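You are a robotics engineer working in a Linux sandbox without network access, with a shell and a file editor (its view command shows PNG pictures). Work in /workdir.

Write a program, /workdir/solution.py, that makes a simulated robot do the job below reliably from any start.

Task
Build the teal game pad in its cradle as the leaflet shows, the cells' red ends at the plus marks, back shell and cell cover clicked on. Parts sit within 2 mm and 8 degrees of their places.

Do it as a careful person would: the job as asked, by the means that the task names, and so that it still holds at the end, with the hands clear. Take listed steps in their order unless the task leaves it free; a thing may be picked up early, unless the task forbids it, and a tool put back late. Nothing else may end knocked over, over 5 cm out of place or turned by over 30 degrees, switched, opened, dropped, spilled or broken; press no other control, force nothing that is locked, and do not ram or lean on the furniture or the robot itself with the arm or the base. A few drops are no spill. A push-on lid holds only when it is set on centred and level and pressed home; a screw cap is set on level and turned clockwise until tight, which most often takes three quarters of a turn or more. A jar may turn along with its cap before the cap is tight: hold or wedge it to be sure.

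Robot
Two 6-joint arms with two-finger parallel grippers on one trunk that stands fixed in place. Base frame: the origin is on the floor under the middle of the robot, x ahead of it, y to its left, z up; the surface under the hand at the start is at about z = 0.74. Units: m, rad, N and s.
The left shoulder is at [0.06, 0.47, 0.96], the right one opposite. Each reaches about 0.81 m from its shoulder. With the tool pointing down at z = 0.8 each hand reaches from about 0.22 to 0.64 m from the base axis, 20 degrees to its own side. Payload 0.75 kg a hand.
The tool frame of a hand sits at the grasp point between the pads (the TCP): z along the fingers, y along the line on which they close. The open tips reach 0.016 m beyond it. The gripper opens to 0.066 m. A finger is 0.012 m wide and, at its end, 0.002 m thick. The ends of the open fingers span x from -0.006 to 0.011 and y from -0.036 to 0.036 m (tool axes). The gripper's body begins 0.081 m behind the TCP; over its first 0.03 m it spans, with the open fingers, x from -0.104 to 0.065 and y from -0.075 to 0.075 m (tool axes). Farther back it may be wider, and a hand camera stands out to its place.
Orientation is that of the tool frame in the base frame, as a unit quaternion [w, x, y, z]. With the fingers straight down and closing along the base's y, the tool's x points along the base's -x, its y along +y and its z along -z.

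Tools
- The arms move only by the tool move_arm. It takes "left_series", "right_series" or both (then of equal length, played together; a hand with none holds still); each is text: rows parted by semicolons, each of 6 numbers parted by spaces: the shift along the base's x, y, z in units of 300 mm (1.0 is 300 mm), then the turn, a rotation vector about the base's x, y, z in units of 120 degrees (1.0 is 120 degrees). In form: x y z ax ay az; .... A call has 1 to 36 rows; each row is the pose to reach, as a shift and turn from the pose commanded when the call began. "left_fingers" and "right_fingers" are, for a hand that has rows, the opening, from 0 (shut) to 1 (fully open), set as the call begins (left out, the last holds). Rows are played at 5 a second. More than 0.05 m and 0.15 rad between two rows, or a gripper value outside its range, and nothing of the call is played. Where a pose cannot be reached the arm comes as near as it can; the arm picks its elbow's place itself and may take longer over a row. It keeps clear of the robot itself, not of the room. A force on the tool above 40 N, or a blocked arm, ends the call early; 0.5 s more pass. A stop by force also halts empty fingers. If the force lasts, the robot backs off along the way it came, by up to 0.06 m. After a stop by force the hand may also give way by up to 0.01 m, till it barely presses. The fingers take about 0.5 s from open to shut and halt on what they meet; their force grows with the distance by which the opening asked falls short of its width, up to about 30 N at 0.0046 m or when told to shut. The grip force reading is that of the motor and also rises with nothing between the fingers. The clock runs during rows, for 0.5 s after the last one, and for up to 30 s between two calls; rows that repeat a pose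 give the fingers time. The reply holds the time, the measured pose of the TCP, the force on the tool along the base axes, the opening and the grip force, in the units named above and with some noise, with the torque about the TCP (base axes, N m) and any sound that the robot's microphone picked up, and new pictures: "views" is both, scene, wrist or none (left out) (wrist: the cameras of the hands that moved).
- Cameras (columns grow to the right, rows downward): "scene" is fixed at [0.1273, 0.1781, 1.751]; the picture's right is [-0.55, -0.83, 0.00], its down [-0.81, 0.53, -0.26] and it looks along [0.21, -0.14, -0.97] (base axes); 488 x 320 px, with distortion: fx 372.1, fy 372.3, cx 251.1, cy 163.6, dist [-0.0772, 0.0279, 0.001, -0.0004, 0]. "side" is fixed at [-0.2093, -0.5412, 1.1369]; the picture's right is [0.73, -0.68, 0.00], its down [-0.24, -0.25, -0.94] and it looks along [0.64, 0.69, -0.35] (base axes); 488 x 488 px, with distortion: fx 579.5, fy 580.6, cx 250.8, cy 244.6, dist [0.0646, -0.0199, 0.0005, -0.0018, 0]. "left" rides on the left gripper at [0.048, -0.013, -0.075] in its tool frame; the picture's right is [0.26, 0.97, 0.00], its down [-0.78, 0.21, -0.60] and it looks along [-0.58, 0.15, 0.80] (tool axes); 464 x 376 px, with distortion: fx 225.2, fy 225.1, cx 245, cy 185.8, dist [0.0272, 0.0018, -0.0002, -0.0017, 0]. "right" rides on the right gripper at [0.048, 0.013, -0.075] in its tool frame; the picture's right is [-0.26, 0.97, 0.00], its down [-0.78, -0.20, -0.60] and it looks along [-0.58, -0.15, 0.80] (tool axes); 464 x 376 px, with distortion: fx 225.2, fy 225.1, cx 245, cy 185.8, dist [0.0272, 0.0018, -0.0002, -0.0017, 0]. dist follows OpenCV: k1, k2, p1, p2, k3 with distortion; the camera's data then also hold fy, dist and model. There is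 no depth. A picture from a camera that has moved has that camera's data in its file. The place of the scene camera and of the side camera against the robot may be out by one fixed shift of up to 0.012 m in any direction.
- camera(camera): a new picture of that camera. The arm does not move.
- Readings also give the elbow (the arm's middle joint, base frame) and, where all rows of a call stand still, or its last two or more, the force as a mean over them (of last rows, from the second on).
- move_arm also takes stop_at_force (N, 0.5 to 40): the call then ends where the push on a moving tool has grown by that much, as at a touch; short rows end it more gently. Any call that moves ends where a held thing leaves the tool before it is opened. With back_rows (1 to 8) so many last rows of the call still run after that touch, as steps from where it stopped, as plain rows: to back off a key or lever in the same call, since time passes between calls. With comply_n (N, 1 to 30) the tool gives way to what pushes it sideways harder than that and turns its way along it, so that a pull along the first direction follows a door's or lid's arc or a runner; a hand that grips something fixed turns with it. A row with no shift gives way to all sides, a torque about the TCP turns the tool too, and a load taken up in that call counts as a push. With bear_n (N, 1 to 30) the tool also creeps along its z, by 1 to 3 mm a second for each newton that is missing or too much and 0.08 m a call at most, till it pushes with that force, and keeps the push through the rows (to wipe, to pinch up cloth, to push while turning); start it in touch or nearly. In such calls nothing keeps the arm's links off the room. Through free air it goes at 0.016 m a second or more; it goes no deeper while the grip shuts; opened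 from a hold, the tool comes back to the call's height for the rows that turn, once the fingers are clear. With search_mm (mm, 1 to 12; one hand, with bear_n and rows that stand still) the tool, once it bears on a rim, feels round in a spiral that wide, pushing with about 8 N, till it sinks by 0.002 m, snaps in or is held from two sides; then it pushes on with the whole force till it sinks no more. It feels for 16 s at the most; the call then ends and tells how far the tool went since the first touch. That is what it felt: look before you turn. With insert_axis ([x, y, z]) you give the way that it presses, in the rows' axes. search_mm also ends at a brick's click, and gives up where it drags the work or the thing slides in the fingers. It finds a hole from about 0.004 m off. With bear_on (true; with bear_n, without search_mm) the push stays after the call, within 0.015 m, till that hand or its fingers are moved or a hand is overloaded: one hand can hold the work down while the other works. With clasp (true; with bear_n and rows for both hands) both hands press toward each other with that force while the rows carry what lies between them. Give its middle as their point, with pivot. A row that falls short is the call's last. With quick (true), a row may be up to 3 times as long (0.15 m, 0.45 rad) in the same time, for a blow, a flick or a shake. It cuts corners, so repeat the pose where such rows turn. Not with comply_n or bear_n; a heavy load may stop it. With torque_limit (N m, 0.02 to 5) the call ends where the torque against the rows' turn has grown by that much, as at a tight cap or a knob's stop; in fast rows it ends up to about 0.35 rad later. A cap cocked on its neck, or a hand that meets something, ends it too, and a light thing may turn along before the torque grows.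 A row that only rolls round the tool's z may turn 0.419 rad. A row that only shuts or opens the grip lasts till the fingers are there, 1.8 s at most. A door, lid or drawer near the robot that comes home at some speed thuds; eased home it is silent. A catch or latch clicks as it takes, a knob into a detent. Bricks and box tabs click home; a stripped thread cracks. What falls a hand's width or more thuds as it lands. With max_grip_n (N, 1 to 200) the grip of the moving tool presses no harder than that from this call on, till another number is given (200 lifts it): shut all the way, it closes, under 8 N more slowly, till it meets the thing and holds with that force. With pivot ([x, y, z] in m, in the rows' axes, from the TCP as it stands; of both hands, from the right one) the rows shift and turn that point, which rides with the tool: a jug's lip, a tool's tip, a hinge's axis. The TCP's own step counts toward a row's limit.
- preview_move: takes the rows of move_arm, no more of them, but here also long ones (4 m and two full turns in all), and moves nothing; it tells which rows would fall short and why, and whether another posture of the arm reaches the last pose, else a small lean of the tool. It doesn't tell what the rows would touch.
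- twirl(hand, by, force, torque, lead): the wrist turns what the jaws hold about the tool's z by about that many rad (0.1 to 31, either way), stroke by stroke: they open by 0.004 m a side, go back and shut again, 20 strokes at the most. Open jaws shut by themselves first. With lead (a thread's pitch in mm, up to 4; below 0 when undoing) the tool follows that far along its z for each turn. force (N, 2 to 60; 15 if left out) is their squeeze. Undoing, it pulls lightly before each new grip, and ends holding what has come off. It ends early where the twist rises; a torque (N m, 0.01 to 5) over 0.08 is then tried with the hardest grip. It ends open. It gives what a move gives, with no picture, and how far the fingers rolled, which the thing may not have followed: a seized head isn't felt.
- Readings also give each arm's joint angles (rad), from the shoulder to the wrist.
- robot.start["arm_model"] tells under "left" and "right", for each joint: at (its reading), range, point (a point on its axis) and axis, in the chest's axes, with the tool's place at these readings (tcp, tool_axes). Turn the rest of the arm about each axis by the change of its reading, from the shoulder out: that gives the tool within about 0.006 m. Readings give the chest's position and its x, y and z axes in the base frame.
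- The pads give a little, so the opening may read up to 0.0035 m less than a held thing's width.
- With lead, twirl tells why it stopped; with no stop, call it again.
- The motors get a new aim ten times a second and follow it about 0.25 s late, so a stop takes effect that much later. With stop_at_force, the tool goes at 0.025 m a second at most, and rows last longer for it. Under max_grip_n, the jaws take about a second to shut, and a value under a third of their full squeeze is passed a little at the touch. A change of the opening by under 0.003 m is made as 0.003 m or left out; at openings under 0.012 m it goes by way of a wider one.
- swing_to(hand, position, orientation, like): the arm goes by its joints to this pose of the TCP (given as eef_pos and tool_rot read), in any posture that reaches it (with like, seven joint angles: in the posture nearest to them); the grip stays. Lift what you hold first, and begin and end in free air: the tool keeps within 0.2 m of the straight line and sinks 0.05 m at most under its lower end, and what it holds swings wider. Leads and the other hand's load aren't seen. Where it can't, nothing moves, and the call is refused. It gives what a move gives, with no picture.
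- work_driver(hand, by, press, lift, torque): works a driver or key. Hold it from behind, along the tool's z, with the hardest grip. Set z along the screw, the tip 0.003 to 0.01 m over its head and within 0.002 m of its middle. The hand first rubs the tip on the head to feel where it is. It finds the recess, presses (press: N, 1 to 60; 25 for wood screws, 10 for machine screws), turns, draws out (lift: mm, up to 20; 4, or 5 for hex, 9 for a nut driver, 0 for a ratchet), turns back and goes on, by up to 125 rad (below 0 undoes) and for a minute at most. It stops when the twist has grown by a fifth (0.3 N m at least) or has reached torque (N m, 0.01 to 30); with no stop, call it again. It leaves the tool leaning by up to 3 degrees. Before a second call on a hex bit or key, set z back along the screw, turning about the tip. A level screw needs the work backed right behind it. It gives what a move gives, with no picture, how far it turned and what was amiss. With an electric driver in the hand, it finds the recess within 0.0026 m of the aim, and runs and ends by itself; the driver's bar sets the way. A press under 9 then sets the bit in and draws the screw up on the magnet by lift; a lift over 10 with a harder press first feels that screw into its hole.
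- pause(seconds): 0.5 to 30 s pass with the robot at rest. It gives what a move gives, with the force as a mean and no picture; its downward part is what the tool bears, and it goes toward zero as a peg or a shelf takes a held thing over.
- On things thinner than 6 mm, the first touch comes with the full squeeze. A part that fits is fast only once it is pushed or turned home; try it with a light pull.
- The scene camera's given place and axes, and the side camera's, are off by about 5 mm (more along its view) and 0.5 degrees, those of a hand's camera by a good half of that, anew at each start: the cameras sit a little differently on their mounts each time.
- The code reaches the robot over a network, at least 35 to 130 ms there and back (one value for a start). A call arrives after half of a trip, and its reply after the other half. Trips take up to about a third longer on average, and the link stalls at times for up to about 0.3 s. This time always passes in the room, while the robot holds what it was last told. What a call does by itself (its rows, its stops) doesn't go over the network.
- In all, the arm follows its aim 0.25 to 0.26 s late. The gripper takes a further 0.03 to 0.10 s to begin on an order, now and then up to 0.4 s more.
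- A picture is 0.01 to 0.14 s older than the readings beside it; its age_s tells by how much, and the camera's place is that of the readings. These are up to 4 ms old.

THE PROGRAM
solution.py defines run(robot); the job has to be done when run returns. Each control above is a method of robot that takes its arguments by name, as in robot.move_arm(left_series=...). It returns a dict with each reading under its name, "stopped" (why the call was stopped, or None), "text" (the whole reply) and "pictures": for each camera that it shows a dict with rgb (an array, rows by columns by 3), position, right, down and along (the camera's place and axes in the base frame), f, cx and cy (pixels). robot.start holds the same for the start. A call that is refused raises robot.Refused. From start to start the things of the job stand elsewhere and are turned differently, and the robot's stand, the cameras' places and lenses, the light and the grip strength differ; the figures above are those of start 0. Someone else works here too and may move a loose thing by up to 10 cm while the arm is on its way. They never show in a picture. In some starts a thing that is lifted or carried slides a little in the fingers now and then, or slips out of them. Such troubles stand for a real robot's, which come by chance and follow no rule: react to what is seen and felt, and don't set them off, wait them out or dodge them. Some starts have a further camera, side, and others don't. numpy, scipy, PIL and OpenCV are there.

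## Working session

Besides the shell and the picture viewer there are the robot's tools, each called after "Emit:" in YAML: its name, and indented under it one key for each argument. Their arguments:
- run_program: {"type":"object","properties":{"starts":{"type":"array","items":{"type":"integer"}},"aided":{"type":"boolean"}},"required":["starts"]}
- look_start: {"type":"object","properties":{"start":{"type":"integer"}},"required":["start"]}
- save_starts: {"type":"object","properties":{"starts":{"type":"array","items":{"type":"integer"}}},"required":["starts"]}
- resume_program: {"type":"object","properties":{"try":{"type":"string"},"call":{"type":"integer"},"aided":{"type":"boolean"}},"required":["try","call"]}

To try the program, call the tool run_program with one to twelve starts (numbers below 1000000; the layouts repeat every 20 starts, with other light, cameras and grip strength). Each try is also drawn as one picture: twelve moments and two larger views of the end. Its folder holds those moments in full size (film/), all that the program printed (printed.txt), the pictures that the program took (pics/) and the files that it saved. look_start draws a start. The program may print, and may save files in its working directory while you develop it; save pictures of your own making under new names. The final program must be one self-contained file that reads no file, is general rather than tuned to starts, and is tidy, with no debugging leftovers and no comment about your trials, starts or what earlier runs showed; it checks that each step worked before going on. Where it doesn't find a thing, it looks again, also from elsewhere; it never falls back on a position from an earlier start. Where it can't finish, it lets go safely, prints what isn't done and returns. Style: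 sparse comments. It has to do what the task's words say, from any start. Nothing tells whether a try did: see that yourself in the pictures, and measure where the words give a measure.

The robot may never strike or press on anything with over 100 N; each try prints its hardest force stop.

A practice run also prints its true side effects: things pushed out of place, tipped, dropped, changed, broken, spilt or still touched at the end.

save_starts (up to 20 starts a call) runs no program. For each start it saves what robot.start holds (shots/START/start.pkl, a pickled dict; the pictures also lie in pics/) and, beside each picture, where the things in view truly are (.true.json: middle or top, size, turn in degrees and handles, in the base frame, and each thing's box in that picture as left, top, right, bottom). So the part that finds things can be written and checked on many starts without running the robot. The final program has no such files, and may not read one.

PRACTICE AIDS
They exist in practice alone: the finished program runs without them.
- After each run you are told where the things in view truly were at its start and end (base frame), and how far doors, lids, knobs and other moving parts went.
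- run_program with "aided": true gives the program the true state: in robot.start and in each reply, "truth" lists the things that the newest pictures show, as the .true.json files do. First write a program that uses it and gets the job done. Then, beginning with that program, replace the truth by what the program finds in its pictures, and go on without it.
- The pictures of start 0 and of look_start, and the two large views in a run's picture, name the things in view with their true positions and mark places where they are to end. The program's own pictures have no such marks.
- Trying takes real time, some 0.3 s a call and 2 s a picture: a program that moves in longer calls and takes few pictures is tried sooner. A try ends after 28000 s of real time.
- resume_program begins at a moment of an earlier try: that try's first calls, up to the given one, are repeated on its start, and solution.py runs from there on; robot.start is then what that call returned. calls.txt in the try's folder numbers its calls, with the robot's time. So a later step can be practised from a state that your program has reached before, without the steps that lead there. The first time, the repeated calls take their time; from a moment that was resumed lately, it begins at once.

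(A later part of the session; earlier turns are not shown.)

Emit:
run_program:
  starts: [41,112,118,201,212,218]

```text
start 41: the program ran to its end; ended at 632 s after 208 calls; force stops 0; side effects: none; picture: runs/014_start41/film.png
truly, at the start (base frame, m): orange round key middle [0.294, -0.371, 0.747], turned -162.0 degrees; purple round key middle [0.531, -0.047, 0.747], turned 97.0 degrees; white round key middle [0.603, -0.196, 0.747], turned -167.0 degrees; pink round key middle [0.383, 0.046, 0.747], turned 24.0 degrees; cross key middle [0.626, -0.132, 0.749], turned -153.0 degrees; menu key middle [0.335, -0.106, 0.747], turned -89.0 degrees; menu key middle [0.287, -0.028, 0.747], turned 37.0 degrees; shoulder key middle [0.504, -0.145, 0.747], turned 115.0 degrees; rumble motor middle [0.45, -0.192, 0.752], turned 22.0 degrees; shoulder key middle [0.654, -0.064, 0.747], turned 115.0 degrees; rumble motor middle [0.295, -0.126, 0.752], turned -40.0 degrees; square contact pad middle [0.536, 0.261, 0.756], turned -101.0 degrees; square contact pad middle [0.523, 0.196, 0.756], turned -101.0 degrees; narrow contact pad middle [0.514, 0.145, 0.756], turned -11.0 degrees; circuit board middle [0.396, 0.3, 0.746], turned -144.0 degrees; pad cell middle [0.392, -0.099, 0.747], turned 14.0 degrees
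truly, at the end (base frame, m): orange round key middle [0.294, -0.371, 0.747], turned -162.0 degrees; purple round key middle [0.531, -0.047, 0.747], turned 97.0 degrees; white round key middle [0.603, -0.196, 0.747], turned -167.0 degrees; pink round key middle [0.476, 0.053, 0.756], turned -68.0 degrees; cross key middle [0.626, -0.132, 0.749], turned -153.0 degrees; menu key middle [0.335, -0.106, 0.747], turned -89.0 degrees; menu key middle [0.287, -0.028, 0.747], turned 37.0 degrees; shoulder key middle [0.504, -0.145, 0.747], turned 115.0 degrees; rumble motor middle [0.45, -0.192, 0.752], turned 22.0 degrees; shoulder key middle [0.654, -0.064, 0.747], turned 115.0 degrees; rumble motor middle [0.295, -0.126, 0.752], turned -40.0 degrees; square contact pad middle [0.536, 0.261, 0.756], turned -101.0 degrees; square contact pad middle [0.523, 0.196, 0.756], turned -101.0 degrees; narrow contact pad middle [0.514, 0.145, 0.756], turned -11.0 degrees; circuit board middle [0.396, 0.3, 0.746], turned -144.0 degrees; pad cell middle [0.392, -0.099, 0.747], turned 14.0 degrees
orange key: no orange key is to be seen
orange key: no orange key is to be seen
orange key: no orange key is to be seen
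orange key: no orange key is to be seen
orange key: no orange key is to be seen
orange key: no orange key is to be seen
orange key: no orange key is to be seen
orange key: no orange key is to be seen
Not done: ['orange key', 'purple key', 'white key', 'menu key', 'menu key', 'cross key', 'motor', 'motor', 'shoulder key', 'shoulder key', 'square pad', 'square pad', 'narrow pad', 'board', 'cell', 'cell', 'back shell', 'cover']
real 579 cpu 69 sim 631.8

start 112: the program ran to its end; ended at 251 s after 63 calls; force stops 0; side effects: none; picture: runs/014_start112/film.png
truly, at the start (base frame, m): orange round key middle [0.552, -0.122, 0.747], turned 112.0 degrees; purple round key middle [0.486, -0.323, 0.747], turned -114.0 degrees; white round key middle [0.383, -0.101, 0.747], turned 108.0 degrees; pink round key middle [0.546, -0.158, 0.747], turned 25.0 degrees; cross key middle [0.67, -0.314, 0.749], turned 80.0 degrees; menu key middle [0.338, -0.076, 0.747], turned -150.0 degrees; menu key middle [0.425, -0.128, 0.747], turned 118.0 degrees; shoulder key middle [0.418, -0.012, 0.747], turned 100.0 degrees; rumble motor middle [0.366, 0.058, 0.752], turned -141.0 degrees; shoulder key middle [0.536, -0.329, 0.747], turned -120.0 degrees; rumble motor middle [0.338, -0.15, 0.752], turned -26.0 degrees; square contact pad middle [0.472, 0.272, 0.756], turned -87.0 degrees; square contact pad middle [0.476, 0.206, 0.756], turned -87.0 degrees; narrow contact pad middle [0.478, 0.154, 0.756], turned 3.0 degrees; circuit board middle [0.302, 0.209, 0.746], turned 103.0 degrees; pad cell middle [0.311, 0.06, 0.747], turned -152.0 degrees
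truly, at the end (base frame, m): orange round key middle [0.552, -0.122, 0.747], turned 112.0 degrees; purple round key middle [0.486, -0.323, 0.747], turned -114.0 degrees; white round key middle [0.383, -0.101, 0.747], turned 108.0 degrees; pink round key middle [0.546, -0.158, 0.747], turned 25.0 degrees; cross key middle [0.67, -0.314, 0.749], turned 78.0 degrees; menu key middle [0.338, -0.076, 0.747], turned -150.0 degrees; menu key middle [0.425, -0.128, 0.747], turned 118.0 degrees; shoulder key middle [0.418, -0.012, 0.747], turned 100.0 degrees; rumble motor middle [0.366, 0.058, 0.752], turned -141.0 degrees; shoulder key middle [0.536, -0.329, 0.747], turned -120.0 degrees; rumble motor middle [0.338, -0.15, 0.752], turned -26.0 degrees; square contact pad middle [0.472, 0.272, 0.756], turned -87.0 degrees; square contact pad middle [0.476, 0.206, 0.756], turned -87.0 degrees; narrow contact pad middle [0.478, 0.154, 0.756], turned 3.0 degrees; circuit board middle [0.302, 0.209, 0.746], turned 103.0 degrees; pad cell middle [0.311, 0.06, 0.747], turned -152.0 degrees
cross key: the grip on the cross key failed
cross key: the cross key cannot be reached
cross key: the cross key cannot be reached
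cross key: the cross key cannot be reached
cross key: the cross key cannot be reached
cross key: the cross key cannot be reached
cross key: the cross key cannot be reached
Not done: ['cross key', 'motor', 'motor', 'shoulder key', 'shoulder key', 'square pad', 'square pad', 'narrow pad', 'board', 'cell', 'cell', 'back shell', 'cover']
real 292 cpu 73 sim 251.1

start 118: the program ran to its end; ended at 728 s after 233 calls; force stops 0; side effects: none; picture: runs/014_start118/film.png
truly, at the start (base frame, m): orange round key middle [0.323, -0.183, 0.747], turned 65.0 degrees; purple round key middle [0.327, 0.091, 0.747], turned 42.0 degrees; white round key middle [0.477, -0.271, 0.747], turned 88.0 degrees; pink round key middle [0.554, -0.216, 0.747], turned 44.0 degrees; cross key middle [0.37, -0.108, 0.749], turned -173.0 degrees; menu key middle [0.513, -0.325, 0.747], turned -162.0 degrees; menu key middle [0.637, -0.29, 0.747], turned -15.0 degrees; shoulder key middle [0.416, -0.412, 0.747], turned -34.0 degrees; rumble motor middle [0.401, -0.054, 0.752], turned -42.0 degrees; shoulder key middle [0.481, -0.14, 0.747], turned 171.0 degrees; rumble motor middle [0.407, -0.212, 0.752], turned -86.0 degrees; square contact pad middle [0.502, 0.255, 0.756], turned -92.0 degrees; square contact pad middle [0.5, 0.189, 0.756], turned -92.0 degrees; narrow contact pad middle [0.497, 0.137, 0.756], turned -2.0 degrees; circuit board middle [0.411, 0.181, 0.746], turned -90.0 degrees; pad cell middle [0.362, 0.132, 0.747], turned 91.0 degrees
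truly, at the end (base frame, m): orange round key middle [0.323, -0.183, 0.747], turned 65.0 degrees; purple round key middle [0.327, 0.091, 0.747], turned 42.0 degrees; white round key middle [0.477, -0.271, 0.747], turned 88.0 degrees; pink round key middle [0.554, -0.216, 0.747], turned 44.0 degrees; cross key middle [0.294, -0.08, 0.749], turned -171.0 degrees; menu key middle [0.513, -0.325, 0.747], turned -162.0 degrees; menu key middle [0.637, -0.29, 0.747], turned -15.0 degrees; shoulder key middle [0.416, -0.412, 0.747], turned -34.0 degrees; rumble motor middle [0.401, -0.054, 0.752], turned -42.0 degrees; shoulder key middle [0.481, -0.14, 0.747], turned 171.0 degrees; rumble motor middle [0.407, -0.212, 0.752], turned -86.0 degrees; square contact pad middle [0.502, 0.255, 0.756], turned -92.0 degrees; square contact pad middle [0.5, 0.189, 0.756], turned -92.0 degrees; narrow contact pad middle [0.497, 0.137, 0.756], turned -2.0 degrees; circuit board middle [0.411, 0.181, 0.746], turned -90.0 degrees; pad cell middle [0.362, 0.132, 0.747], turned 91.0 degrees
cross key: the cross key is not where it was
cross key: no cross key is to be seen
cross key: no cross key is to be seen
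cross key: no cross key is to be seen
cross key: no cross key is to be seen
cross key: no cross key is to be seen
cross key: no cross key is to be seen
cross key: no cross key is to be seen
Not done: ['cross key', 'motor', 'motor', 'shoulder key', 'shoulder key', 'square pad', 'square pad', 'narrow pad', 'board', 'cell', 'cell', 'back shell', 'cover']
real 665 cpu 102 sim 728.2

start 201: the program ran to its end; ended at 554 s after 183 calls; force stops 0; side effects: none; picture: runs/014_start201/film.png
truly, at the start (base frame, m): orange round key middle [0.294, -0.371, 0.747], turned -162.0 degrees; purple round key middle [0.531, -0.047, 0.747], turned 97.0 degrees; white round key middle [0.603, -0.196, 0.747], turned -167.0 degrees; pink round key middle [0.383, 0.046, 0.747], turned 24.0 degrees; cross key middle [0.626, -0.132, 0.749], turned -153.0 degrees; menu key middle [0.335, -0.106, 0.747], turned -89.0 degrees; menu key middle [0.287, -0.028, 0.747], turned 37.0 degrees; shoulder key middle [0.504, -0.145, 0.747], turned 115.0 degrees; rumble motor middle [0.45, -0.192, 0.752], turned 22.0 degrees; shoulder key middle [0.654, -0.064, 0.747], turned 115.0 degrees; rumble motor middle [0.295, -0.126, 0.752], turned -40.0 degrees; square contact pad middle [0.536, 0.261, 0.756], turned -101.0 degrees; square contact pad middle [0.523, 0.196, 0.756], turned -101.0 degrees; narrow contact pad middle [0.514, 0.145, 0.756], turned -11.0 degrees; circuit board middle [0.396, 0.3, 0.746], turned -144.0 degrees; pad cell middle [0.392, -0.099, 0.747], turned 14.0 degrees
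truly, at the end (base frame, m): orange round key middle [0.294, -0.371, 0.747], turned -162.0 degrees; purple round key middle [0.531, -0.047, 0.747], turned 97.0 degrees; white round key middle [0.603, -0.196, 0.747], turned -167.0 degrees; pink round key middle [0.383, 0.046, 0.747], turned 24.0 degrees; cross key middle [0.626, -0.132, 0.749], turned -153.0 degrees; menu key middle [0.335, -0.106, 0.747], turned -89.0 degrees; menu key middle [0.287, -0.028, 0.747], turned 37.0 degrees; shoulder key middle [0.504, -0.145, 0.747], turned 115.0 degrees; rumble motor middle [0.45, -0.188, 0.752], turned 21.0 degrees; shoulder key middle [0.654, -0.064, 0.747], turned 115.0 degrees; rumble motor middle [0.295, -0.126, 0.752], turned -40.0 degrees; square contact pad middle [0.536, 0.261, 0.756], turned -101.0 degrees; square contact pad middle [0.523, 0.196, 0.756], turned -101.0 degrees; narrow contact pad middle [0.514, 0.145, 0.756], turned -11.0 degrees; circuit board middle [0.475, -0.004, 0.774], turned -91.0 degrees; pad cell middle [0.48, -0.004, 0.779], turned -90.0 degrees
Not done: []
real 609 cpu 60 sim 554.3

start 212: the program ran to its end; ended at 545 s after 187 calls; force stops 0; side effects: none; picture: runs/014_start212/film.png
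truly, at the start (base frame, m): orange round key middle [0.552, -0.122, 0.747], turned 112.0 degrees; purple round key middle [0.486, -0.323, 0.747], turned -114.0 degrees; white round key middle [0.383, -0.101, 0.747], turned 108.0 degrees; pink round key middle [0.546, -0.158, 0.747], turned 25.0 degrees; cross key middle [0.67, -0.314, 0.749], turned 80.0 degrees; menu key middle [0.338, -0.076, 0.747], turned -150.0 degrees; menu key middle [0.425, -0.128, 0.747], turned 118.0 degrees; shoulder key middle [0.418, -0.012, 0.747], turned 100.0 degrees; rumble motor middle [0.366, 0.058, 0.752], turned -141.0 degrees; shoulder key middle [0.536, -0.329, 0.747], turned -120.0 degrees; rumble motor middle [0.338, -0.15, 0.752], turned -26.0 degrees; square contact pad middle [0.472, 0.272, 0.756], turned -87.0 degrees; square contact pad middle [0.476, 0.206, 0.756], turned -87.0 degrees; narrow contact pad middle [0.478, 0.154, 0.756], turned 3.0 degrees; circuit board middle [0.302, 0.209, 0.746], turned 103.0 degrees; pad cell middle [0.311, 0.06, 0.747], turned -152.0 degrees
truly, at the end (base frame, m): orange round key middle [0.552, -0.122, 0.747], turned 112.0 degrees; purple round key middle [0.486, -0.323, 0.747], turned -114.0 degrees; white round key middle [0.383, -0.101, 0.747], turned 108.0 degrees; pink round key middle [0.546, -0.158, 0.747], turned 25.0 degrees; cross key middle [0.67, -0.314, 0.749], turned 80.0 degrees; menu key middle [0.338, -0.076, 0.747], turned -150.0 degrees; menu key middle [0.425, -0.128, 0.747], turned 118.0 degrees; shoulder key middle [0.418, -0.012, 0.747], turned 100.0 degrees; rumble motor middle [0.366, 0.058, 0.752], turned -141.0 degrees; shoulder key middle [0.536, -0.329, 0.747], turned -120.0 degrees; rumble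 motor middle [0.338, -0.15, 0.752], turned -26.0 degrees; square contact pad middle [0.472, 0.272, 0.756], turned -87.0 degrees; square contact pad middle [0.476, 0.206, 0.756], turned -87.0 degrees; narrow contact pad middle [0.478, 0.154, 0.756], turned 3.0 degrees; circuit board middle [0.474, -0.004, 0.774], turned -90.0 degrees; pad cell middle [0.462, -0.004, 0.778], turned -91.0 degrees
cover: the cover is not where it was
Not done: []
real 609 cpu 59 sim 544.8

start 218: the program ran to its end; ended at 517 s after 186 calls; force stops 0; side effects: none; picture: runs/014_start218/film.png
truly, at the start (base frame, m): orange round key middle [0.323, -0.183, 0.747], turned 65.0 degrees; purple round key middle [0.327, 0.091, 0.747], turned 42.0 degrees; white round key middle [0.477, -0.271, 0.747], turned 88.0 degrees; pink round key middle [0.554, -0.216, 0.747], turned 44.0 degrees; cross key middle [0.37, -0.108, 0.749], turned -173.0 degrees; menu key middle [0.513, -0.325, 0.747], turned -162.0 degrees; menu key middle [0.637, -0.29, 0.747], turned -15.0 degrees; shoulder key middle [0.416, -0.412, 0.747], turned -34.0 degrees; rumble motor middle [0.401, -0.054, 0.752], turned -42.0 degrees; shoulder key middle [0.481, -0.14, 0.747], turned 171.0 degrees; rumble motor middle [0.407, -0.212, 0.752], turned -86.0 degrees; square contact pad middle [0.502, 0.255, 0.756], turned -92.0 degrees; square contact pad middle [0.5, 0.189, 0.756], turned -92.0 degrees; narrow contact pad middle [0.497, 0.137, 0.756], turned -2.0 degrees; circuit board middle [0.411, 0.181, 0.746], turned -90.0 degrees; pad cell middle [0.362, 0.132, 0.747], turned 91.0 degrees
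truly, at the end (base frame, m): orange round key middle [0.323, -0.183, 0.747], turned 65.0 degrees; purple round key middle [0.327, 0.091, 0.747], turned 42.0 degrees; white round key middle [0.477, -0.271, 0.747], turned 88.0 degrees; pink round key middle [0.554, -0.216, 0.747], turned 44.0 degrees; cross key middle [0.37, -0.108, 0.749], turned -173.0 degrees; menu key middle [0.513, -0.325, 0.747], turned -162.0 degrees; menu key middle [0.637, -0.29, 0.747], turned -15.0 degrees; shoulder key middle [0.416, -0.412, 0.747], turned -34.0 degrees; rumble motor middle [0.401, -0.054, 0.752], turned -42.0 degrees; shoulder key middle [0.481, -0.14, 0.747], turned 171.0 degrees; rumble motor middle [0.407, -0.212, 0.752], turned -86.0 degrees; square contact pad middle [0.502, 0.255, 0.756], turned -92.0 degrees; square contact pad middle [0.5, 0.189, 0.756], turned -92.0 degrees; narrow contact pad middle [0.497, 0.137, 0.756], turned -2.0 degrees; circuit board middle [0.473, -0.007, 0.776], turned -85.0 degrees; pad cell middle [0.477, -0.007, 0.781], turned -85.0 degrees
Not done: []
real 583 cpu 62 sim 517.4
```

```bash
cd /workdir && grep -vE "held|base|shell (left|right)|found|  ERR" runs/014_start201/trace.txt | cut -c1-190
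```

```text
[8] mount 0.91 [-2.61 -1.    0.52  0.09 -0.36  0.01]
[15] mount 0.93 [ 4.   -1.26 -2.4  -0.24  0.17 -0.37]
[15] mat [464. -14.] shell [488.  -16.  754.6]
[30] calib [474.56  -4.6  754.54] -90.29 [array([ 34.31,   6.96,   0.8 , -82.37, -34.3 , -40.15]), array([ -10.66,   -3.1 ,    7.53,   22.08,    5.89, -134.66])]
[48] calib2 [476.36  -4.65 755.71] -90.41 [array([ 32.06,   6.25,  -2.14, -82.42, -33.69, -46.37]), array([ -12.69,   -3.16,    4.25,   20.66,    6.32, -134.89])]
[48] STEP board left 4.08 seat lean 24.02 24.07 [398.92 301.96 744.99] width 56.2
[50]    see 0.8 361 [ 0.76 -0.2  -0.11  0.1  -0.12  0.07]
[51]    see 0.77 325 [ 0.11 -0.01  0.22  0.2   0.09  0.03]
[52]    see 0.77 310 [-0.13 -0.07 -0.13  0.12  0.12 -0.04]
[53]    see 0.75 584 [ 0.05  0.1  -0.14 -0.   -0.07  0.01]
[54]    gap 55.1 56.2 18.5 miss [-0.43  0.58  0.21 -0.08  0.15 -0.27]
[61]  LAND board [-0.36  0.52  4.13  0.15 -0.33  0.1 ] [-1.4  3.   1.7]
[62]  HOME board [ 1.37  0.04  5.09 -0.11  0.09  0.52] [-5.5  5.8  9.9]
[64]  CHECK board 0.7 318 [ 0.28 -0.11 -0.93 -0.27 -0.87  1.28]
[64] STEP cell right 3.72 seat lean 8.09 16.01 [392.33 -98.29 746.78] width 14.15
[66]    see 0.78 161 [-1.04 -0.53  0.22 -0.    0.02 -0.38]
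[67]    see 0.75 160 [-0.42 -0.07  0.15  0.   -0.02 -0.04]
[68]    see 0.74 159 [ 0.17  0.17  0.06  0.   -0.01 -0.03]
[69]    see 0.71 160 [ 0.07  0.15 -0.24 -0.    0.   -0.08]
[69]    miss [ 0.65 -0.76  1.49  0.   -0.    0.  ]
[70]    see 0.77 160 [-0.04 -0.34  0.09 -0.    0.    0.11]
[71]    see 0.76 160 [-0.18  0.2   0.09  0.   -0.01 -0.02]
[72]    see 0.75 159 [ 0.1  -0.1  -0.01 -0.    0.02  0.02]
[73]    see 0.7 163 [ 0.32  0.08 -0.44 -0.03  0.12 -0.17]
[74]    gap 12.9 14.15 19.8 miss [-0.22  0.39  0.23 -0.09  0.27  0.01]
[80]  LAND cell [ 0.17  0.24  6.24  0.17 -0.21  0.02] [0.1 0.5 1.8]
[81]  HOME cell [ 1.33  0.39  5.2   0.72 -0.29  0.91] [-4.1 -4.2  5.8]
[83]  CHECK cell 0.77 128 [ 0.37  0.3   3.38 -0.    0.74  0.69]
[86]  PRESS cell 8 [ 1.    1.51  3.61  0.48 -0.49 -0.02] [-3.7 -4.6 11.2]
[87]  PRESS cell 14 [ 1.61  1.81  3.63  0.69 -0.55 -0.01] [-7.2 -8.8 15.3]
[88]  PRESS cell 20 [ 2.05  1.93  3.15  0.97 -0.57  0.  ] [ -9.5 -11.   20.4]
[89] {'heard': 'snap'}
[89]  PRESS cell 20 [ 5.48  4.87  1.32  1.83 -1.45 -0.28] [-5.1 -8.5 19.4]
[92]  CHECK cell 0.64 59 [-0.12 -0.1  -0.59 -0.   -0.41  1.67]
[92] STEP cell right 12.19 seat lean 5.62 30.0 [340.27 -35.05 745.29] width 14.15
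[93]    see 0.81 158 [-0.41 -0.29  0.15  0.02  0.01  0.07]
[94]    see 0.72 168 [-0.21 -0.21  0.25 -0.03 -0.01 -0.12]
[95]    see 0.69 169 [ 0.05 -0.03  0.01  0.04  0.02 -0.19]
[96]    see 0.66 169 [-0.36  0.13 -0.19  0.12  0.04  0.59]
[97]    gap 13.0 14.15 17.3 miss [-0.49 -1.15  0.3  -0.2  -0.05 -0.48]
[103]  LAND cell [-0.78 -0.59  4.42  0.89  0.09  0.39] [1.5 3.2 1.5]
[104]  HOME cell [ 0.56 -1.48  3.71  0.35 -0.42  0.42] [-4.2 -8.4  3.6]
[106]  CHECK cell 0.69 136 [-0.18 -0.07  4.92  0.   -4.68 -0.51]
[109]  PRESS cell 8 [ 1.54  1.45  2.82  0.7  -0.12  0.04] [-0.6 -2.7 11.4]
[110] {'heard': 'snap'}
[110]  PRESS cell 14 [ 2.1   2.51  1.42  1.07 -0.3  -0.03] [-3.2 -5.2 14.5]
[111]  PRESS cell 20 [ 2.59  2.82  1.29  1.32 -0.39 -0.18] [ -6.4 -10.1  21.3]
[112]  PRESS cell 20 [ 2.84  2.88  1.46  1.36 -0.43 -0.21] [-6.3 -8.4 20.3]
[115]  CHECK cell 0.55 60 [ 0.01  0.08 -1.63  0.   -0.72 -0.03]
[117]    see 0.8 338 [0.5  0.37 0.24 0.63 0.22 0.3 ]
[118]    see 0.84 308 [-0.1  -0.27 -0.04 -0.24 -0.14 -0.11]
[119]    see 0.83 320 [-0.27 -0.1   0.02  0.06 -0.02  0.03]
[120]    see 0.81 302 [ 0.    0.19  0.04 -0.    0.05 -0.01]
[120]    miss [-2.16  0.92 -0.15 -0.01 -0.   -0.  ]
[121]    see 0.78 314 [ 0.28 -0.11 -0.02  0.08  0.01  0.04]
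[122]    see 0.82 316 [-0.31  0.06  0.03 -0.05 -0.08 -0.02]
[123]    see 0.83 324 [ 0.35  0.04  0.07 -0.03 -0.05 -0.03]
[124]    see 0.8 291 [-0.37 -0.18 -0.36  0.01  0.24  0.03]
[125]    gap 58.3 59.2 19.4 miss [ 0.18 -0.5  -0.78  0.02 -0.23  0.15]
[132]    see 0.73 378 [-1.75 -0.88  1.62 -0.26 -0.16 -0.68]
[133]    see 0.75 367 [ 0.07  0.11  0.12 -0.05 -0.1  -0.03]
[134]    see 0.79 403 [-0.12 -0.    0.03  0.13 -0.01  0.01]
[135]    see 0.76 379 [-0.07 -0.    0.26  0.01 -0.01 -0.04]
[136]    gap 59.3 60.0 18.7 miss [-0.6   0.16 -0.08  0.    0.13  0.01]
[143]  LAND back shell [ 0.18 -0.01  2.44  0.06 -0.39 -0.14] [-7.5 -6.6  1.5]
[144]  WIGGLE back shell [ 0.7  -0.3   1.77  0.32 -0.03 -0.25] [-1.  -4.2  7.8]
[145]  HOME back shell [ 0.64 -0.29  2.01  0.11 -0.18 -0.19] [-7.6 -7.4  2.9]
[147]  CHECK back shell 0.77 375 [ 0.22 -0.15  0.38 -3.18  0.39 -0.25]
[151]  PRESS back shell 8 [ 0.88  0.14  2.32  0.1  -0.59  0.  ] [-0.8  0.5  9.5]
[152]  PRESS back shell 14 [ 1.66  0.7   1.82  0.4  -0.95 -0.09] [-3.8 -1.3 18.6]
[153]  PRESS back shell 20 [ 2.33  1.15  1.72  0.63 -1.22 -0.2 ] [-9.8 -8.2 20.6]
[154] {'heard': 'snap'}
[154]  PRESS back shell 28 [ 5.81  4.35  1.24  1.59 -2.41 -0.26] [-13.2  -9.9  31.2]
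[157]  CHECK back shell 0.83 355 [ 0.54  0.52  2.27 -0.28  0.44 -0.22]
[157] STEP cover left 4.42 seat lean 23.82 24.0 [400.71 178.88 744.59] width 49
[159]    see 0.73 150 [ 0.28 -0.23  0.15 -0.16  0.04 -0.16]
[160]    see 0.77 150 [ 0.07  0.04 -0.22 -0.06 -0.04 -0.09]
[161]    see 0.79 150 [-0.31 -0.01  0.25  0.02  0.04  0.02]
[162]    see 0.76 150 [ 0.13  0.01 -0.2   0.   -0.03  0.  ]
[163]    gap 48.1 49 18.0 miss [ 0.11  0.14  0.39  0.34 -0.18 -0.13]
[169]  LAND cover [ 0.05  0.28  4.1  -0.25 -0.37  0.04] [-10.4  10.1   4.7]
[170]  WIGGLE cover [ 0.47  0.26  2.82 -0.02  0.09 -0.21] [-10.6  11.6   6.9]
[171]  HOME cover [ 0.31  0.23  2.67  0.07  0.25 -0.03] [-6.7  7.6  9.4]
[173]  CHECK cover 0.85 150 [-0.57 -0.05  2.42  1.9   0.39  0.86]
[176]  PRESS cover 8 [-0.7  -2.44  5.37 -0.69 -0.28 -0.31] [-2.   2.   8.9]
[177]  PRESS cover 14 [ 0.25 -3.48  5.7  -1.13 -0.61 -0.31] [ 0.   0.8 16.8]
[178]  PRESS cover 20 [ 0.88 -4.24  5.22 -1.37 -0.8  -0.34] [-8.5 10.5 20.7]
[179]  PRESS cover 28 [ 3.74 -7.58  5.33 -2.53 -1.73 -0.46] [-13.2  16.4  32.3]
[182]  CHECK cover 0.63 207 [-0.5   0.36  1.34 -1.03  0.33 -0.59]
```

View /workdir/runs/014_start201/film.png

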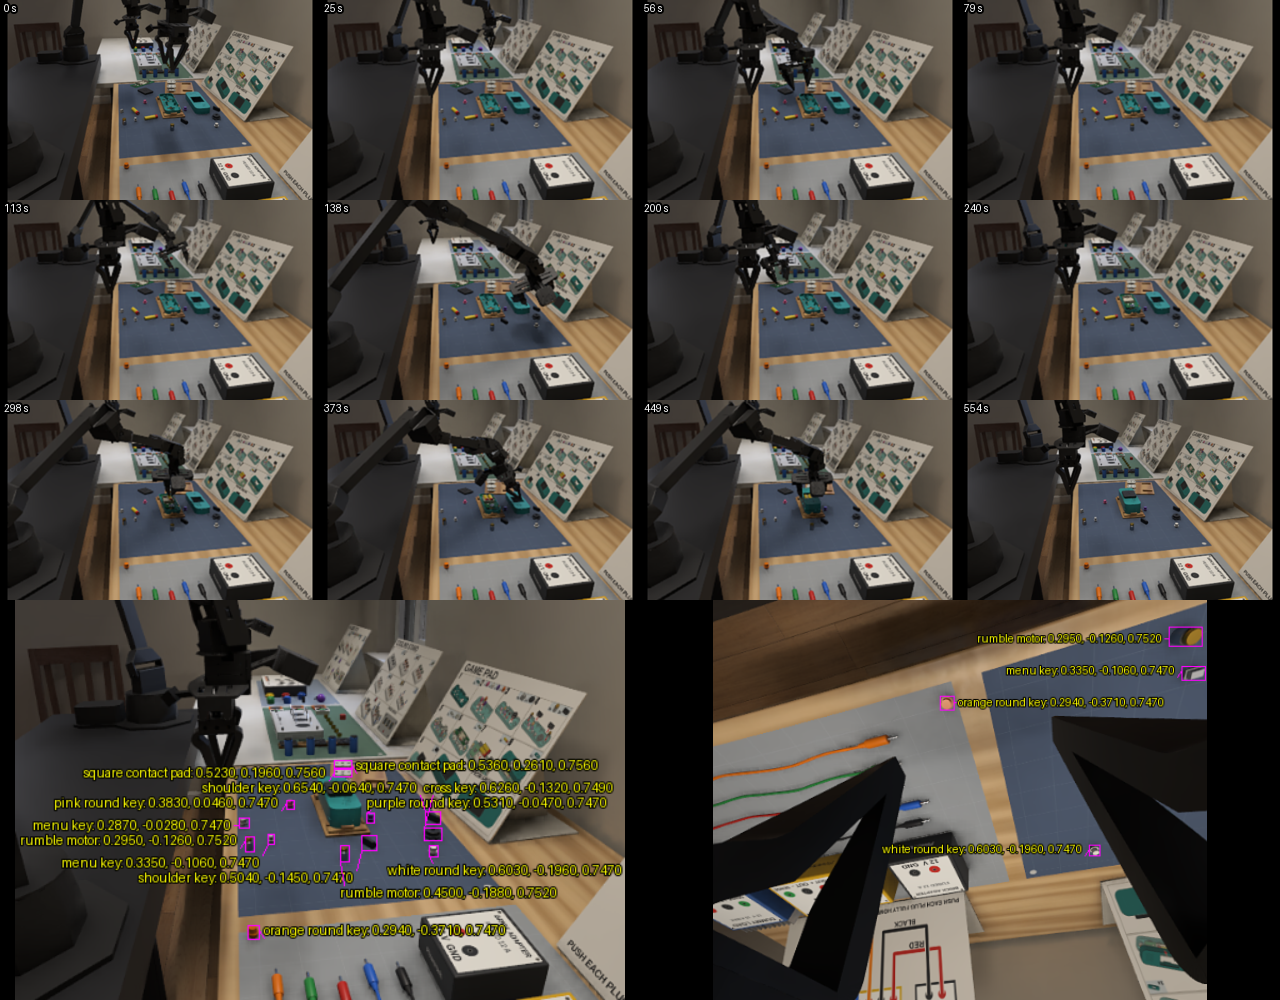

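```bash
cd /workdir && for r in 212 218; do echo == $r; grep -vE "held|base|shell (left|right)|found|  ERR|   see|mount" runs/014_start$r/trace.txt | cut -c1-170; done
```

```text
== 212
[15] mat [462. -12.] shell [468.  -12.  754.6]
[31] calib [476.27  -3.01 754.49] -89.38 [array([ -1.39,   1.59,   3.19, -17.06,   3.54,  47.41]), array([ 21.54,  -2.39,   5.02, -35.72, -37.19,  16.  ])]
[49] calib2 [477.43  -2.7  755.15] -89.43 [array([ -2.53,   1.95,   0.02, -18.94,   5.49,  45.4 ]), array([ 20.87,  -1.29,   1.13, -37.15, -36.43,  16.47])]
[49] STEP board left 2.98 seat lean 24.09 24.1 [301.97 210.46 745.99] width 56.2
[55]    gap 55.1 56.2 18.7 miss [ 0.36  0.8  -0.27 -0.22  0.16  0.13]
[61]  LAND board [-0.6  -0.16  2.73 -0.18  0.37 -0.07] [-2.1  2.1  0.5]
[62]  HOME board [ 0.16  0.38  1.71 -0.09 -0.43  0.1 ] [-5.6  8.1  0.6]
[64]  CHECK board 0.6 322 [ 0.21  0.03 -0.4   0.33 -0.78  1.1 ]
[64] STEP cell left 3.57 seat lean 24.67 24.09 [371.06  -1.43 746.54] width 14.15
[69]    miss [-3.42  1.8   2.98 -0.01 -0.01 -0.01]
[74]    gap 12.9 14.15 19.7 miss [-1.54  0.07  0.9   0.36  0.06  0.07]
[80]  LAND cell [-0.17  0.18  6.31 -0.22  0.29  0.11] [-0.2 -0.7  2.8]
[81]  HOME cell [ 0.16  0.43  3.48  0.07 -0.15 -0.38] [-2.4  5.8 11.7]
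[83]  CHECK cell 0.69 133 [-0.17  0.12  1.04  0.   -1.2  -0.3 ]
[86]  PRESS cell 8 [ 0.74 -3.8   3.84 -1.1  -0.12 -0.06] [-3.3  4.9  9.3]
[87] {'heard': 'snap'}
[87]  PRESS cell 14 [ 2.03 -5.34  1.65 -1.69 -0.46 -0.06] [-4.3  7.  15.3]
[88]  PRESS cell 20 [ 4.79 -7.55  1.58 -2.43 -1.11  0.08] [-9.5 11.7 22.1]
[89]  PRESS cell 20 [ 5.39 -8.15  1.74 -2.61 -1.18  0.14] [-6.8  8.9 22.1]
[92]  CHECK cell 0.77 66 [-0.2  -0.02 -0.41  0.   -1.14  0.03]
[92] STEP cell left 12.29 seat lean 5.63 29.99 [312.9   60.53 746.67] width 14.15
[97]    gap 12.9 14.15 19.4 miss [ 0.45 -0.   -0.49  0.01  0.22  0.48]
[103]  LAND cell [ 0.38  0.18  6.71 -0.19 -0.26  0.19] [ 0.3 -0.5  1.9]
[104]  WIGGLE cell [ 2.63 -0.37  3.85 -0.26 -0.34 -0.11] [ 2.1 -5.7  5.4]
[105]  HOME cell [ 1.48 -0.64  2.3  -0.83 -0.49 -0.58] [ 0.  -1.9  8. ]
[107]  CHECK cell 0.62 144 [-0.01  0.37  4.07 -0.   -2.34 -1.53]
[110]  PRESS cell 8 [ 0.64 -0.49  4.55 -0.7  -0.33 -0.  ] [-4.2  3.4 10.3]
[111] {'heard': 'snap'}
[111]  PRESS cell 14 [ 2.51 -1.73  1.33 -1.17 -0.67  0.03] [-7.7  8.8 15.4]
[112]  PRESS cell 20 [ 3.98 -3.45  1.2  -1.74 -0.89  0.2 ] [-8.8  9.9 20.8]
[113]  PRESS cell 20 [ 4.32 -3.65  1.18 -1.8  -0.92  0.21] [-8.6  9.1 21.4]
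[116]  CHECK cell 0.72 61 [-0.08  0.03 -3.31 -0.   -0.24 -0.61]
[122]    gap 58.5 59.2 19.6 miss [ 0.36  0.03  0.16  0.14 -0.22 -0.11]
[131]    miss [ 0.56  1.82  1.11  0.    0.   -0.  ]
[136]    gap 59.6 60.0 17.6 miss [ 0.75  0.39  0.54 -0.18 -0.03  0.3 ]
[143]  LAND back shell [ 2.79  0.2   5.87  0.62 -0.49 -0.07] [-5.2 -4.5  3.2]
[144]  WIGGLE back shell [ 0.85 -0.69  2.18  0.21  0.29  0.3 ] [-1.2 -3.4  7. ]
[145]  HOME back shell [ 0.56 -0.77  2.17  0.26  0.02 -0.14] [6.6 3.  4.7]
[147]  CHECK back shell 0.76 380 [ 0.05  0.41  0.23 -2.67  0.23 -0.09]
[151]  PRESS back shell 8 [ 1.38  0.53  2.62  0.15 -0.74  0.16] [-4.7 -3.2 10.4]
[152]  PRESS back shell 14 [ 2.31  1.29  2.39  0.3  -1.13  0.23] [-7.5 -5.7 15.4]
[153] {'heard': 'snap'}
[153]  PRESS back shell 20 [ 4.02  2.81  1.49  0.67 -1.67  0.39] [-7.  -5.2 21.6]
[154]  PRESS back shell 28 [ 8.88  8.52 -1.15  2.89 -2.81  0.2 ] [-10.9 -13.1  27.6]
[157]  CHECK back shell 0.84 360 [-0.08  0.59 -1.2  -1.09  0.18  0.23]
[157] STEP cover left 3.33 seat lean 23.95 24.0 [390.45 175.19 744.85] width 49
[159] SETBACK the cover is not where it was
[161] seek cover 60 0.56@[391. 175. 744.] up0.99
[161] STEP cover left 7.08 seat lean 18.93 18.0 [391.35 174.69 743.55] width 49
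[166]    gap 48.5 49 18.1 miss [ 0.74  0.57  0.19  0.01  0.12 -0.03]
[173]  LAND cover [ 0.15  0.32  1.02 -0.34  0.01  0.48] [ 2.  -1.3  6.9]
[174]  WIGGLE cover [ 0.25  0.48  0.65  0.48 -0.04  0.19] [-12.   12.9   6. ]
[175]  HOME cover [-0.03  0.41  1.23  0.34  0.35 -0.01] [ 2.1 -0.7  5.2]
[177]  CHECK cover 0.79 186 [-0.81  0.1   2.48  3.36  0.03 -0.03]
[180]  PRESS cover 8 [ 1.49 -2.22  5.25 -0.4  -0.47 -0.23] [-1.2  1.5 10.8]
[181]  PRESS cover 14 [ 2.71 -3.65  5.08 -0.9  -0.89 -0.19] [-3.5  3.7 17.9]
[182]  PRESS cover 20 [ 2.83 -3.73  4.99 -0.97 -0.94 -0.2 ] [-5.3  7.3 20.4]
[183]  PRESS cover 28 [ 6.67 -8.09  4.98 -2.38 -2.15 -0.21] [-13.   15.3  32.2]
[186]  CHECK cover 0.58 195 [-0.86  0.37  1.51 -0.99 -1.63 -0.79]
== 218
[15] mat [478.  -6.] shell [482.   -8.  754.6]
[31] calib [477.76  -0.77 754.46] -89.1 [array([-29.61,  -6.66,  10.42,  48.33,  17.41, -20.33]), array([ -6.63,  -1.91,  -2.57,  46.41, -28.63,  13.69])]
[49] calib2 [478.35  -1.06 755.21] -89.29 [array([-29.31,  -8.14,  11.64,  44.57,  14.14, -20.61]), array([ -7.05,  -4.34,  -0.53,  44.99, -30.23,  18.02])]
[49] STEP board left 3.27 seat lean 23.86 24.11 [410.92 184.59 745.55] width 56.2
[54]    miss [-1.   -1.45  0.94  0.   -0.    0.01]
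[59]    gap 55.1 56.2 17.8 miss [-0.77  0.62  0.42 -0.14 -0.09 -0.07]
[65]  LAND board [-0.49 -0.03  2.56  0.5  -0.3  -0.25] [-2.9  5.4  1.1]
[66]  HOME board [-0.41  0.01  0.04  0.1   0.36 -0.23] [-2.9  2.6  4. ]
[68]  CHECK board 0.65 326 [-0.59 -0.43 -0.48 -0.06 -0.59 -0.24]
[68] STEP cell left 3.69 seat lean 12.98 19.22 [363.44 135.03 745.98] width 14.15
[73]    gap 12.9 14.15 19.8 miss [-0.02 -0.04  0.78  0.05  0.   -0.07]
[79]  LAND cell [-0.58 -0.45  5.35 -0.15 -0.13 -0.01] [ 1.8 -3.8  2.9]
[80]  HOME cell [ 1.68 -0.33  4.79 -0.71 -0.42 -0.29] [-7.3  8.6  4.5]
[82]  CHECK cell 0.67 141 [-0.17 -0.07  1.47  0.   -1.22 -1.23]
[85] {'heard': 'snap'}
[85]  PRESS cell 8 [ 1.44  0.12  2.54 -0.39  0.03  0.34] [-4.1  6.1 10.6]
[86]  PRESS cell 14 [ 3.19 -2.    2.38 -1.06 -0.42  0.48] [-3.6  7.9 16.4]
[87]  PRESS cell 20 [ 8.   -4.94 -0.61 -2.32 -1.54  0.63] [-3.   5.2 17.6]
[88]  PRESS cell 20 [ 9.51 -5.07 -2.07 -2.54 -1.67  0.79] [-3.   6.3 21. ]
[91]  CHECK cell 0.69 71 [-0.22 -0.08  0.79  0.   -1.23  0.17]
[91] STEP cell right 12.76 seat lean 8.45 16.07 [326.85 -32.93 746.11] width 14.15
[97]    gap 12.9 14.15 17.8 miss [-0.16 -0.42  0.5   0.19 -0.04  0.32]
[103]  LAND cell [-0.53  0.43  4.67 -0.69  0.08  0.31] [-1.9 -3.3  2.8]
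[104]  HOME cell [ 1.18  1.29  2.52 -0.52 -0.38  0.37] [1.6 2.8 4.9]
[106]  CHECK cell 0.76 140 [-0.23 -0.16  2.24  0.   -1.66  0.57]
[109] {'heard': 'snap'}
[109]  PRESS cell 8 [ 2.12  1.27  0.52  0.8  -0.46 -0.14] [-2.  -2.8 11.1]
[110]  PRESS cell 14 [ 2.6   1.27  0.54  1.02 -0.49 -0.15] [-2.6 -4.1 17.8]
[111]  PRESS cell 20 [ 3.32  1.57  0.68  1.15 -0.59 -0.23] [-5.  -7.5 20.7]
[112]  PRESS cell 20 [ 4.02  1.66  0.8   1.29 -0.73 -0.27] [-6.1 -9.7 21.8]
[115]  CHECK cell 0.69 70 [-0.41 -0.4   3.27 -0.   -1.35  0.21]
[120]    miss [ 1.1  -2.38 -1.33  0.    0.01 -0.  ]
[125]    gap 58.3 59.2 17.7 miss [-0.48  0.83  0.34 -0.16 -0.16 -0.17]
[136]    gap 59.4 60.0 17.6 miss [ 0.95 -0.05 -0.05  0.1   0.12  0.17]
[143]  LAND back shell [-0.41  1.04  1.48 -0.11 -0.2   0.18] [-7.8  6.5  2.5]
[144]  HOME back shell [ 0.51  2.12  1.76  0.09 -0.27  0.  ] [-6.7  9.3  5. ]
[146]  CHECK back shell 0.77 435 [-0.48  0.79  1.49 -2.97 -0.3  -0.05]
[150]  PRESS back shell 8 [ 3.52  4.36  2.09  1.15 -0.71 -0.3 ] [-5.1 -5.3 10.4]
[151]  PRESS back shell 14 [ 4.39  4.92  1.87  1.32 -1.13 -0.4 ] [-8.5 -8.  15.8]
[152] {'heard': 'snap'}
[152]  PRESS back shell 20 [ 5.87  6.44  0.89  1.63 -1.63 -0.39] [-9.8 -8.9 21.7]
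[153]  PRESS back shell 28 [10.27 12.75 -2.03  3.54 -2.86 -0.18] [-15.7 -18.   29.5]
[156]  CHECK back shell 0.77 368 [-0.57 -0.25 -2.92  0.26  0.1  -0.04]
[156] STEP cover left 3.33 seat lean 23.65 23.99 [323.75 236.5  744.44] width 49
[161]    miss [ 0.14 -1.89 -1.19  0.01 -0.   -0.  ]
[166]    gap 48.1 49 17.9 miss [-0.26  0.39 -0.73 -0.18 -0.01  0.13]
[172]  LAND cover [ 0.41  0.17  4.16  0.25 -0.01  0.25] [-1.8  2.5  5.9]
[173]  WIGGLE cover [ 0.4   0.34  2.18  1.11 -0.37 -0.22] [-10.   11.    6.1]
[174]  HOME cover [ 0.37  0.28  2.19  0.9  -0.09  0.08] [ 3.  -1.   7.8]
[176]  CHECK cover 0.77 188 [-0.54 -0.06  3.03  3.18  1.99  0.04]
[179]  PRESS cover 8 [-1.44  0.01  5.51 -0.08  0.22 -0.34] [-3.8  5.4  8.7]
[180]  PRESS cover 14 [ 0.44 -1.64  4.96 -0.57 -0.27 -0.26] [-6.4  7.2 15.2]
[181]  PRESS cover 20 [ 1.42 -2.82  4.97 -0.98 -0.67 -0.19] [-6.7  9.7 21.9]
[182]  PRESS cover 28 [ 3.94 -5.57  4.8  -1.75 -1.4  -0.12] [-12.9  16.1  31.3]
[185]  CHECK cover 0.72 173 [-0.4  -0.09  1.56 -2.2  -0.52 -0.32]
```

```bash
cd /workdir && python dev/show.py 014_start201 "[60,62,64,80,81,83,89,92,103,106,110,115]" "s=2.2,half=(72,62),cols=4"
```

```text
(no output)
```

View /workdir/tmp/a.png

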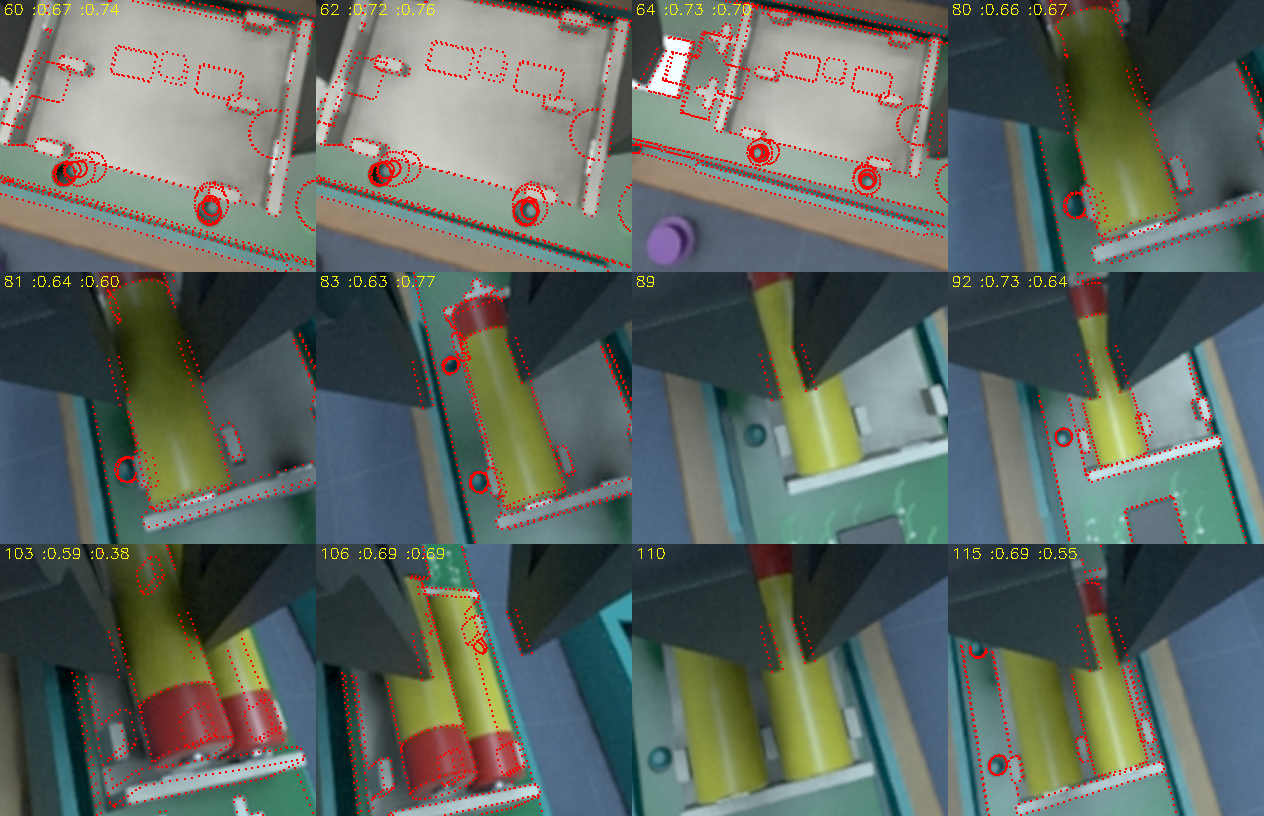

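```bash
cd /workdir && python dev/show.py 014_start212 "[157,169,173,175,177,179,183,186]" "s=1.35,full=True,cols=2,plain=True" && python - <<'E'
import cv2
im=cv2.imread('/workdir/tmp/a.png');print(im.shape)
E
python dev/show.py 014_start212 "[147,157,169,173,175,177,183,186,187]" "s=2,half=(105,85),cols=3,plain=True" 2>&1 | tail -1; python dev/show.py 014_start212 "[147,157,169,173,175,177,179,183,186]" "s=2,half=(105,85),cols=3,plain=True"
```

```text
StopIterationTraceback (most recent call last):
  File "/workdir/dev/show.py", line 19, in <module>
    a=sys.argv;o=eval('dict('+(a[3] if len(a)>3 else '')+')');show(a[1],eval(a[2]),**o)
                                                              ~~~~^^^^^^^^^^^^^^^^^^^^^
  File "/workdir/dev/show.py", line 8, in show
    side=S[0]['side'] if S else next(iter(call['reply']['pictures']))
                                ~~~~^^^^^^^^^^^^^^^^^^^^^^^^^^^^^^^^^
StopIteration
Traceback (most recent call last):
  File "/workdir/dev/show.py", line 19, in <module>
    a=sys.argv;o=eval('dict('+(a[3] if len(a)>3 else '')+')');show(a[1],eval(a[2]),**o)
                                                              ~~~~^^^^^^^^^^^^^^^^^^^^^
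  File "/workdir/dev/show.py", line 8, in show
    side=S[0]['side'] if S else next(iter(call['reply']['pictures']))
                                ~~~~^^^^^^^^^^^^^^^^^^^^^^^^^^^^^^^^^
StopIteration
```

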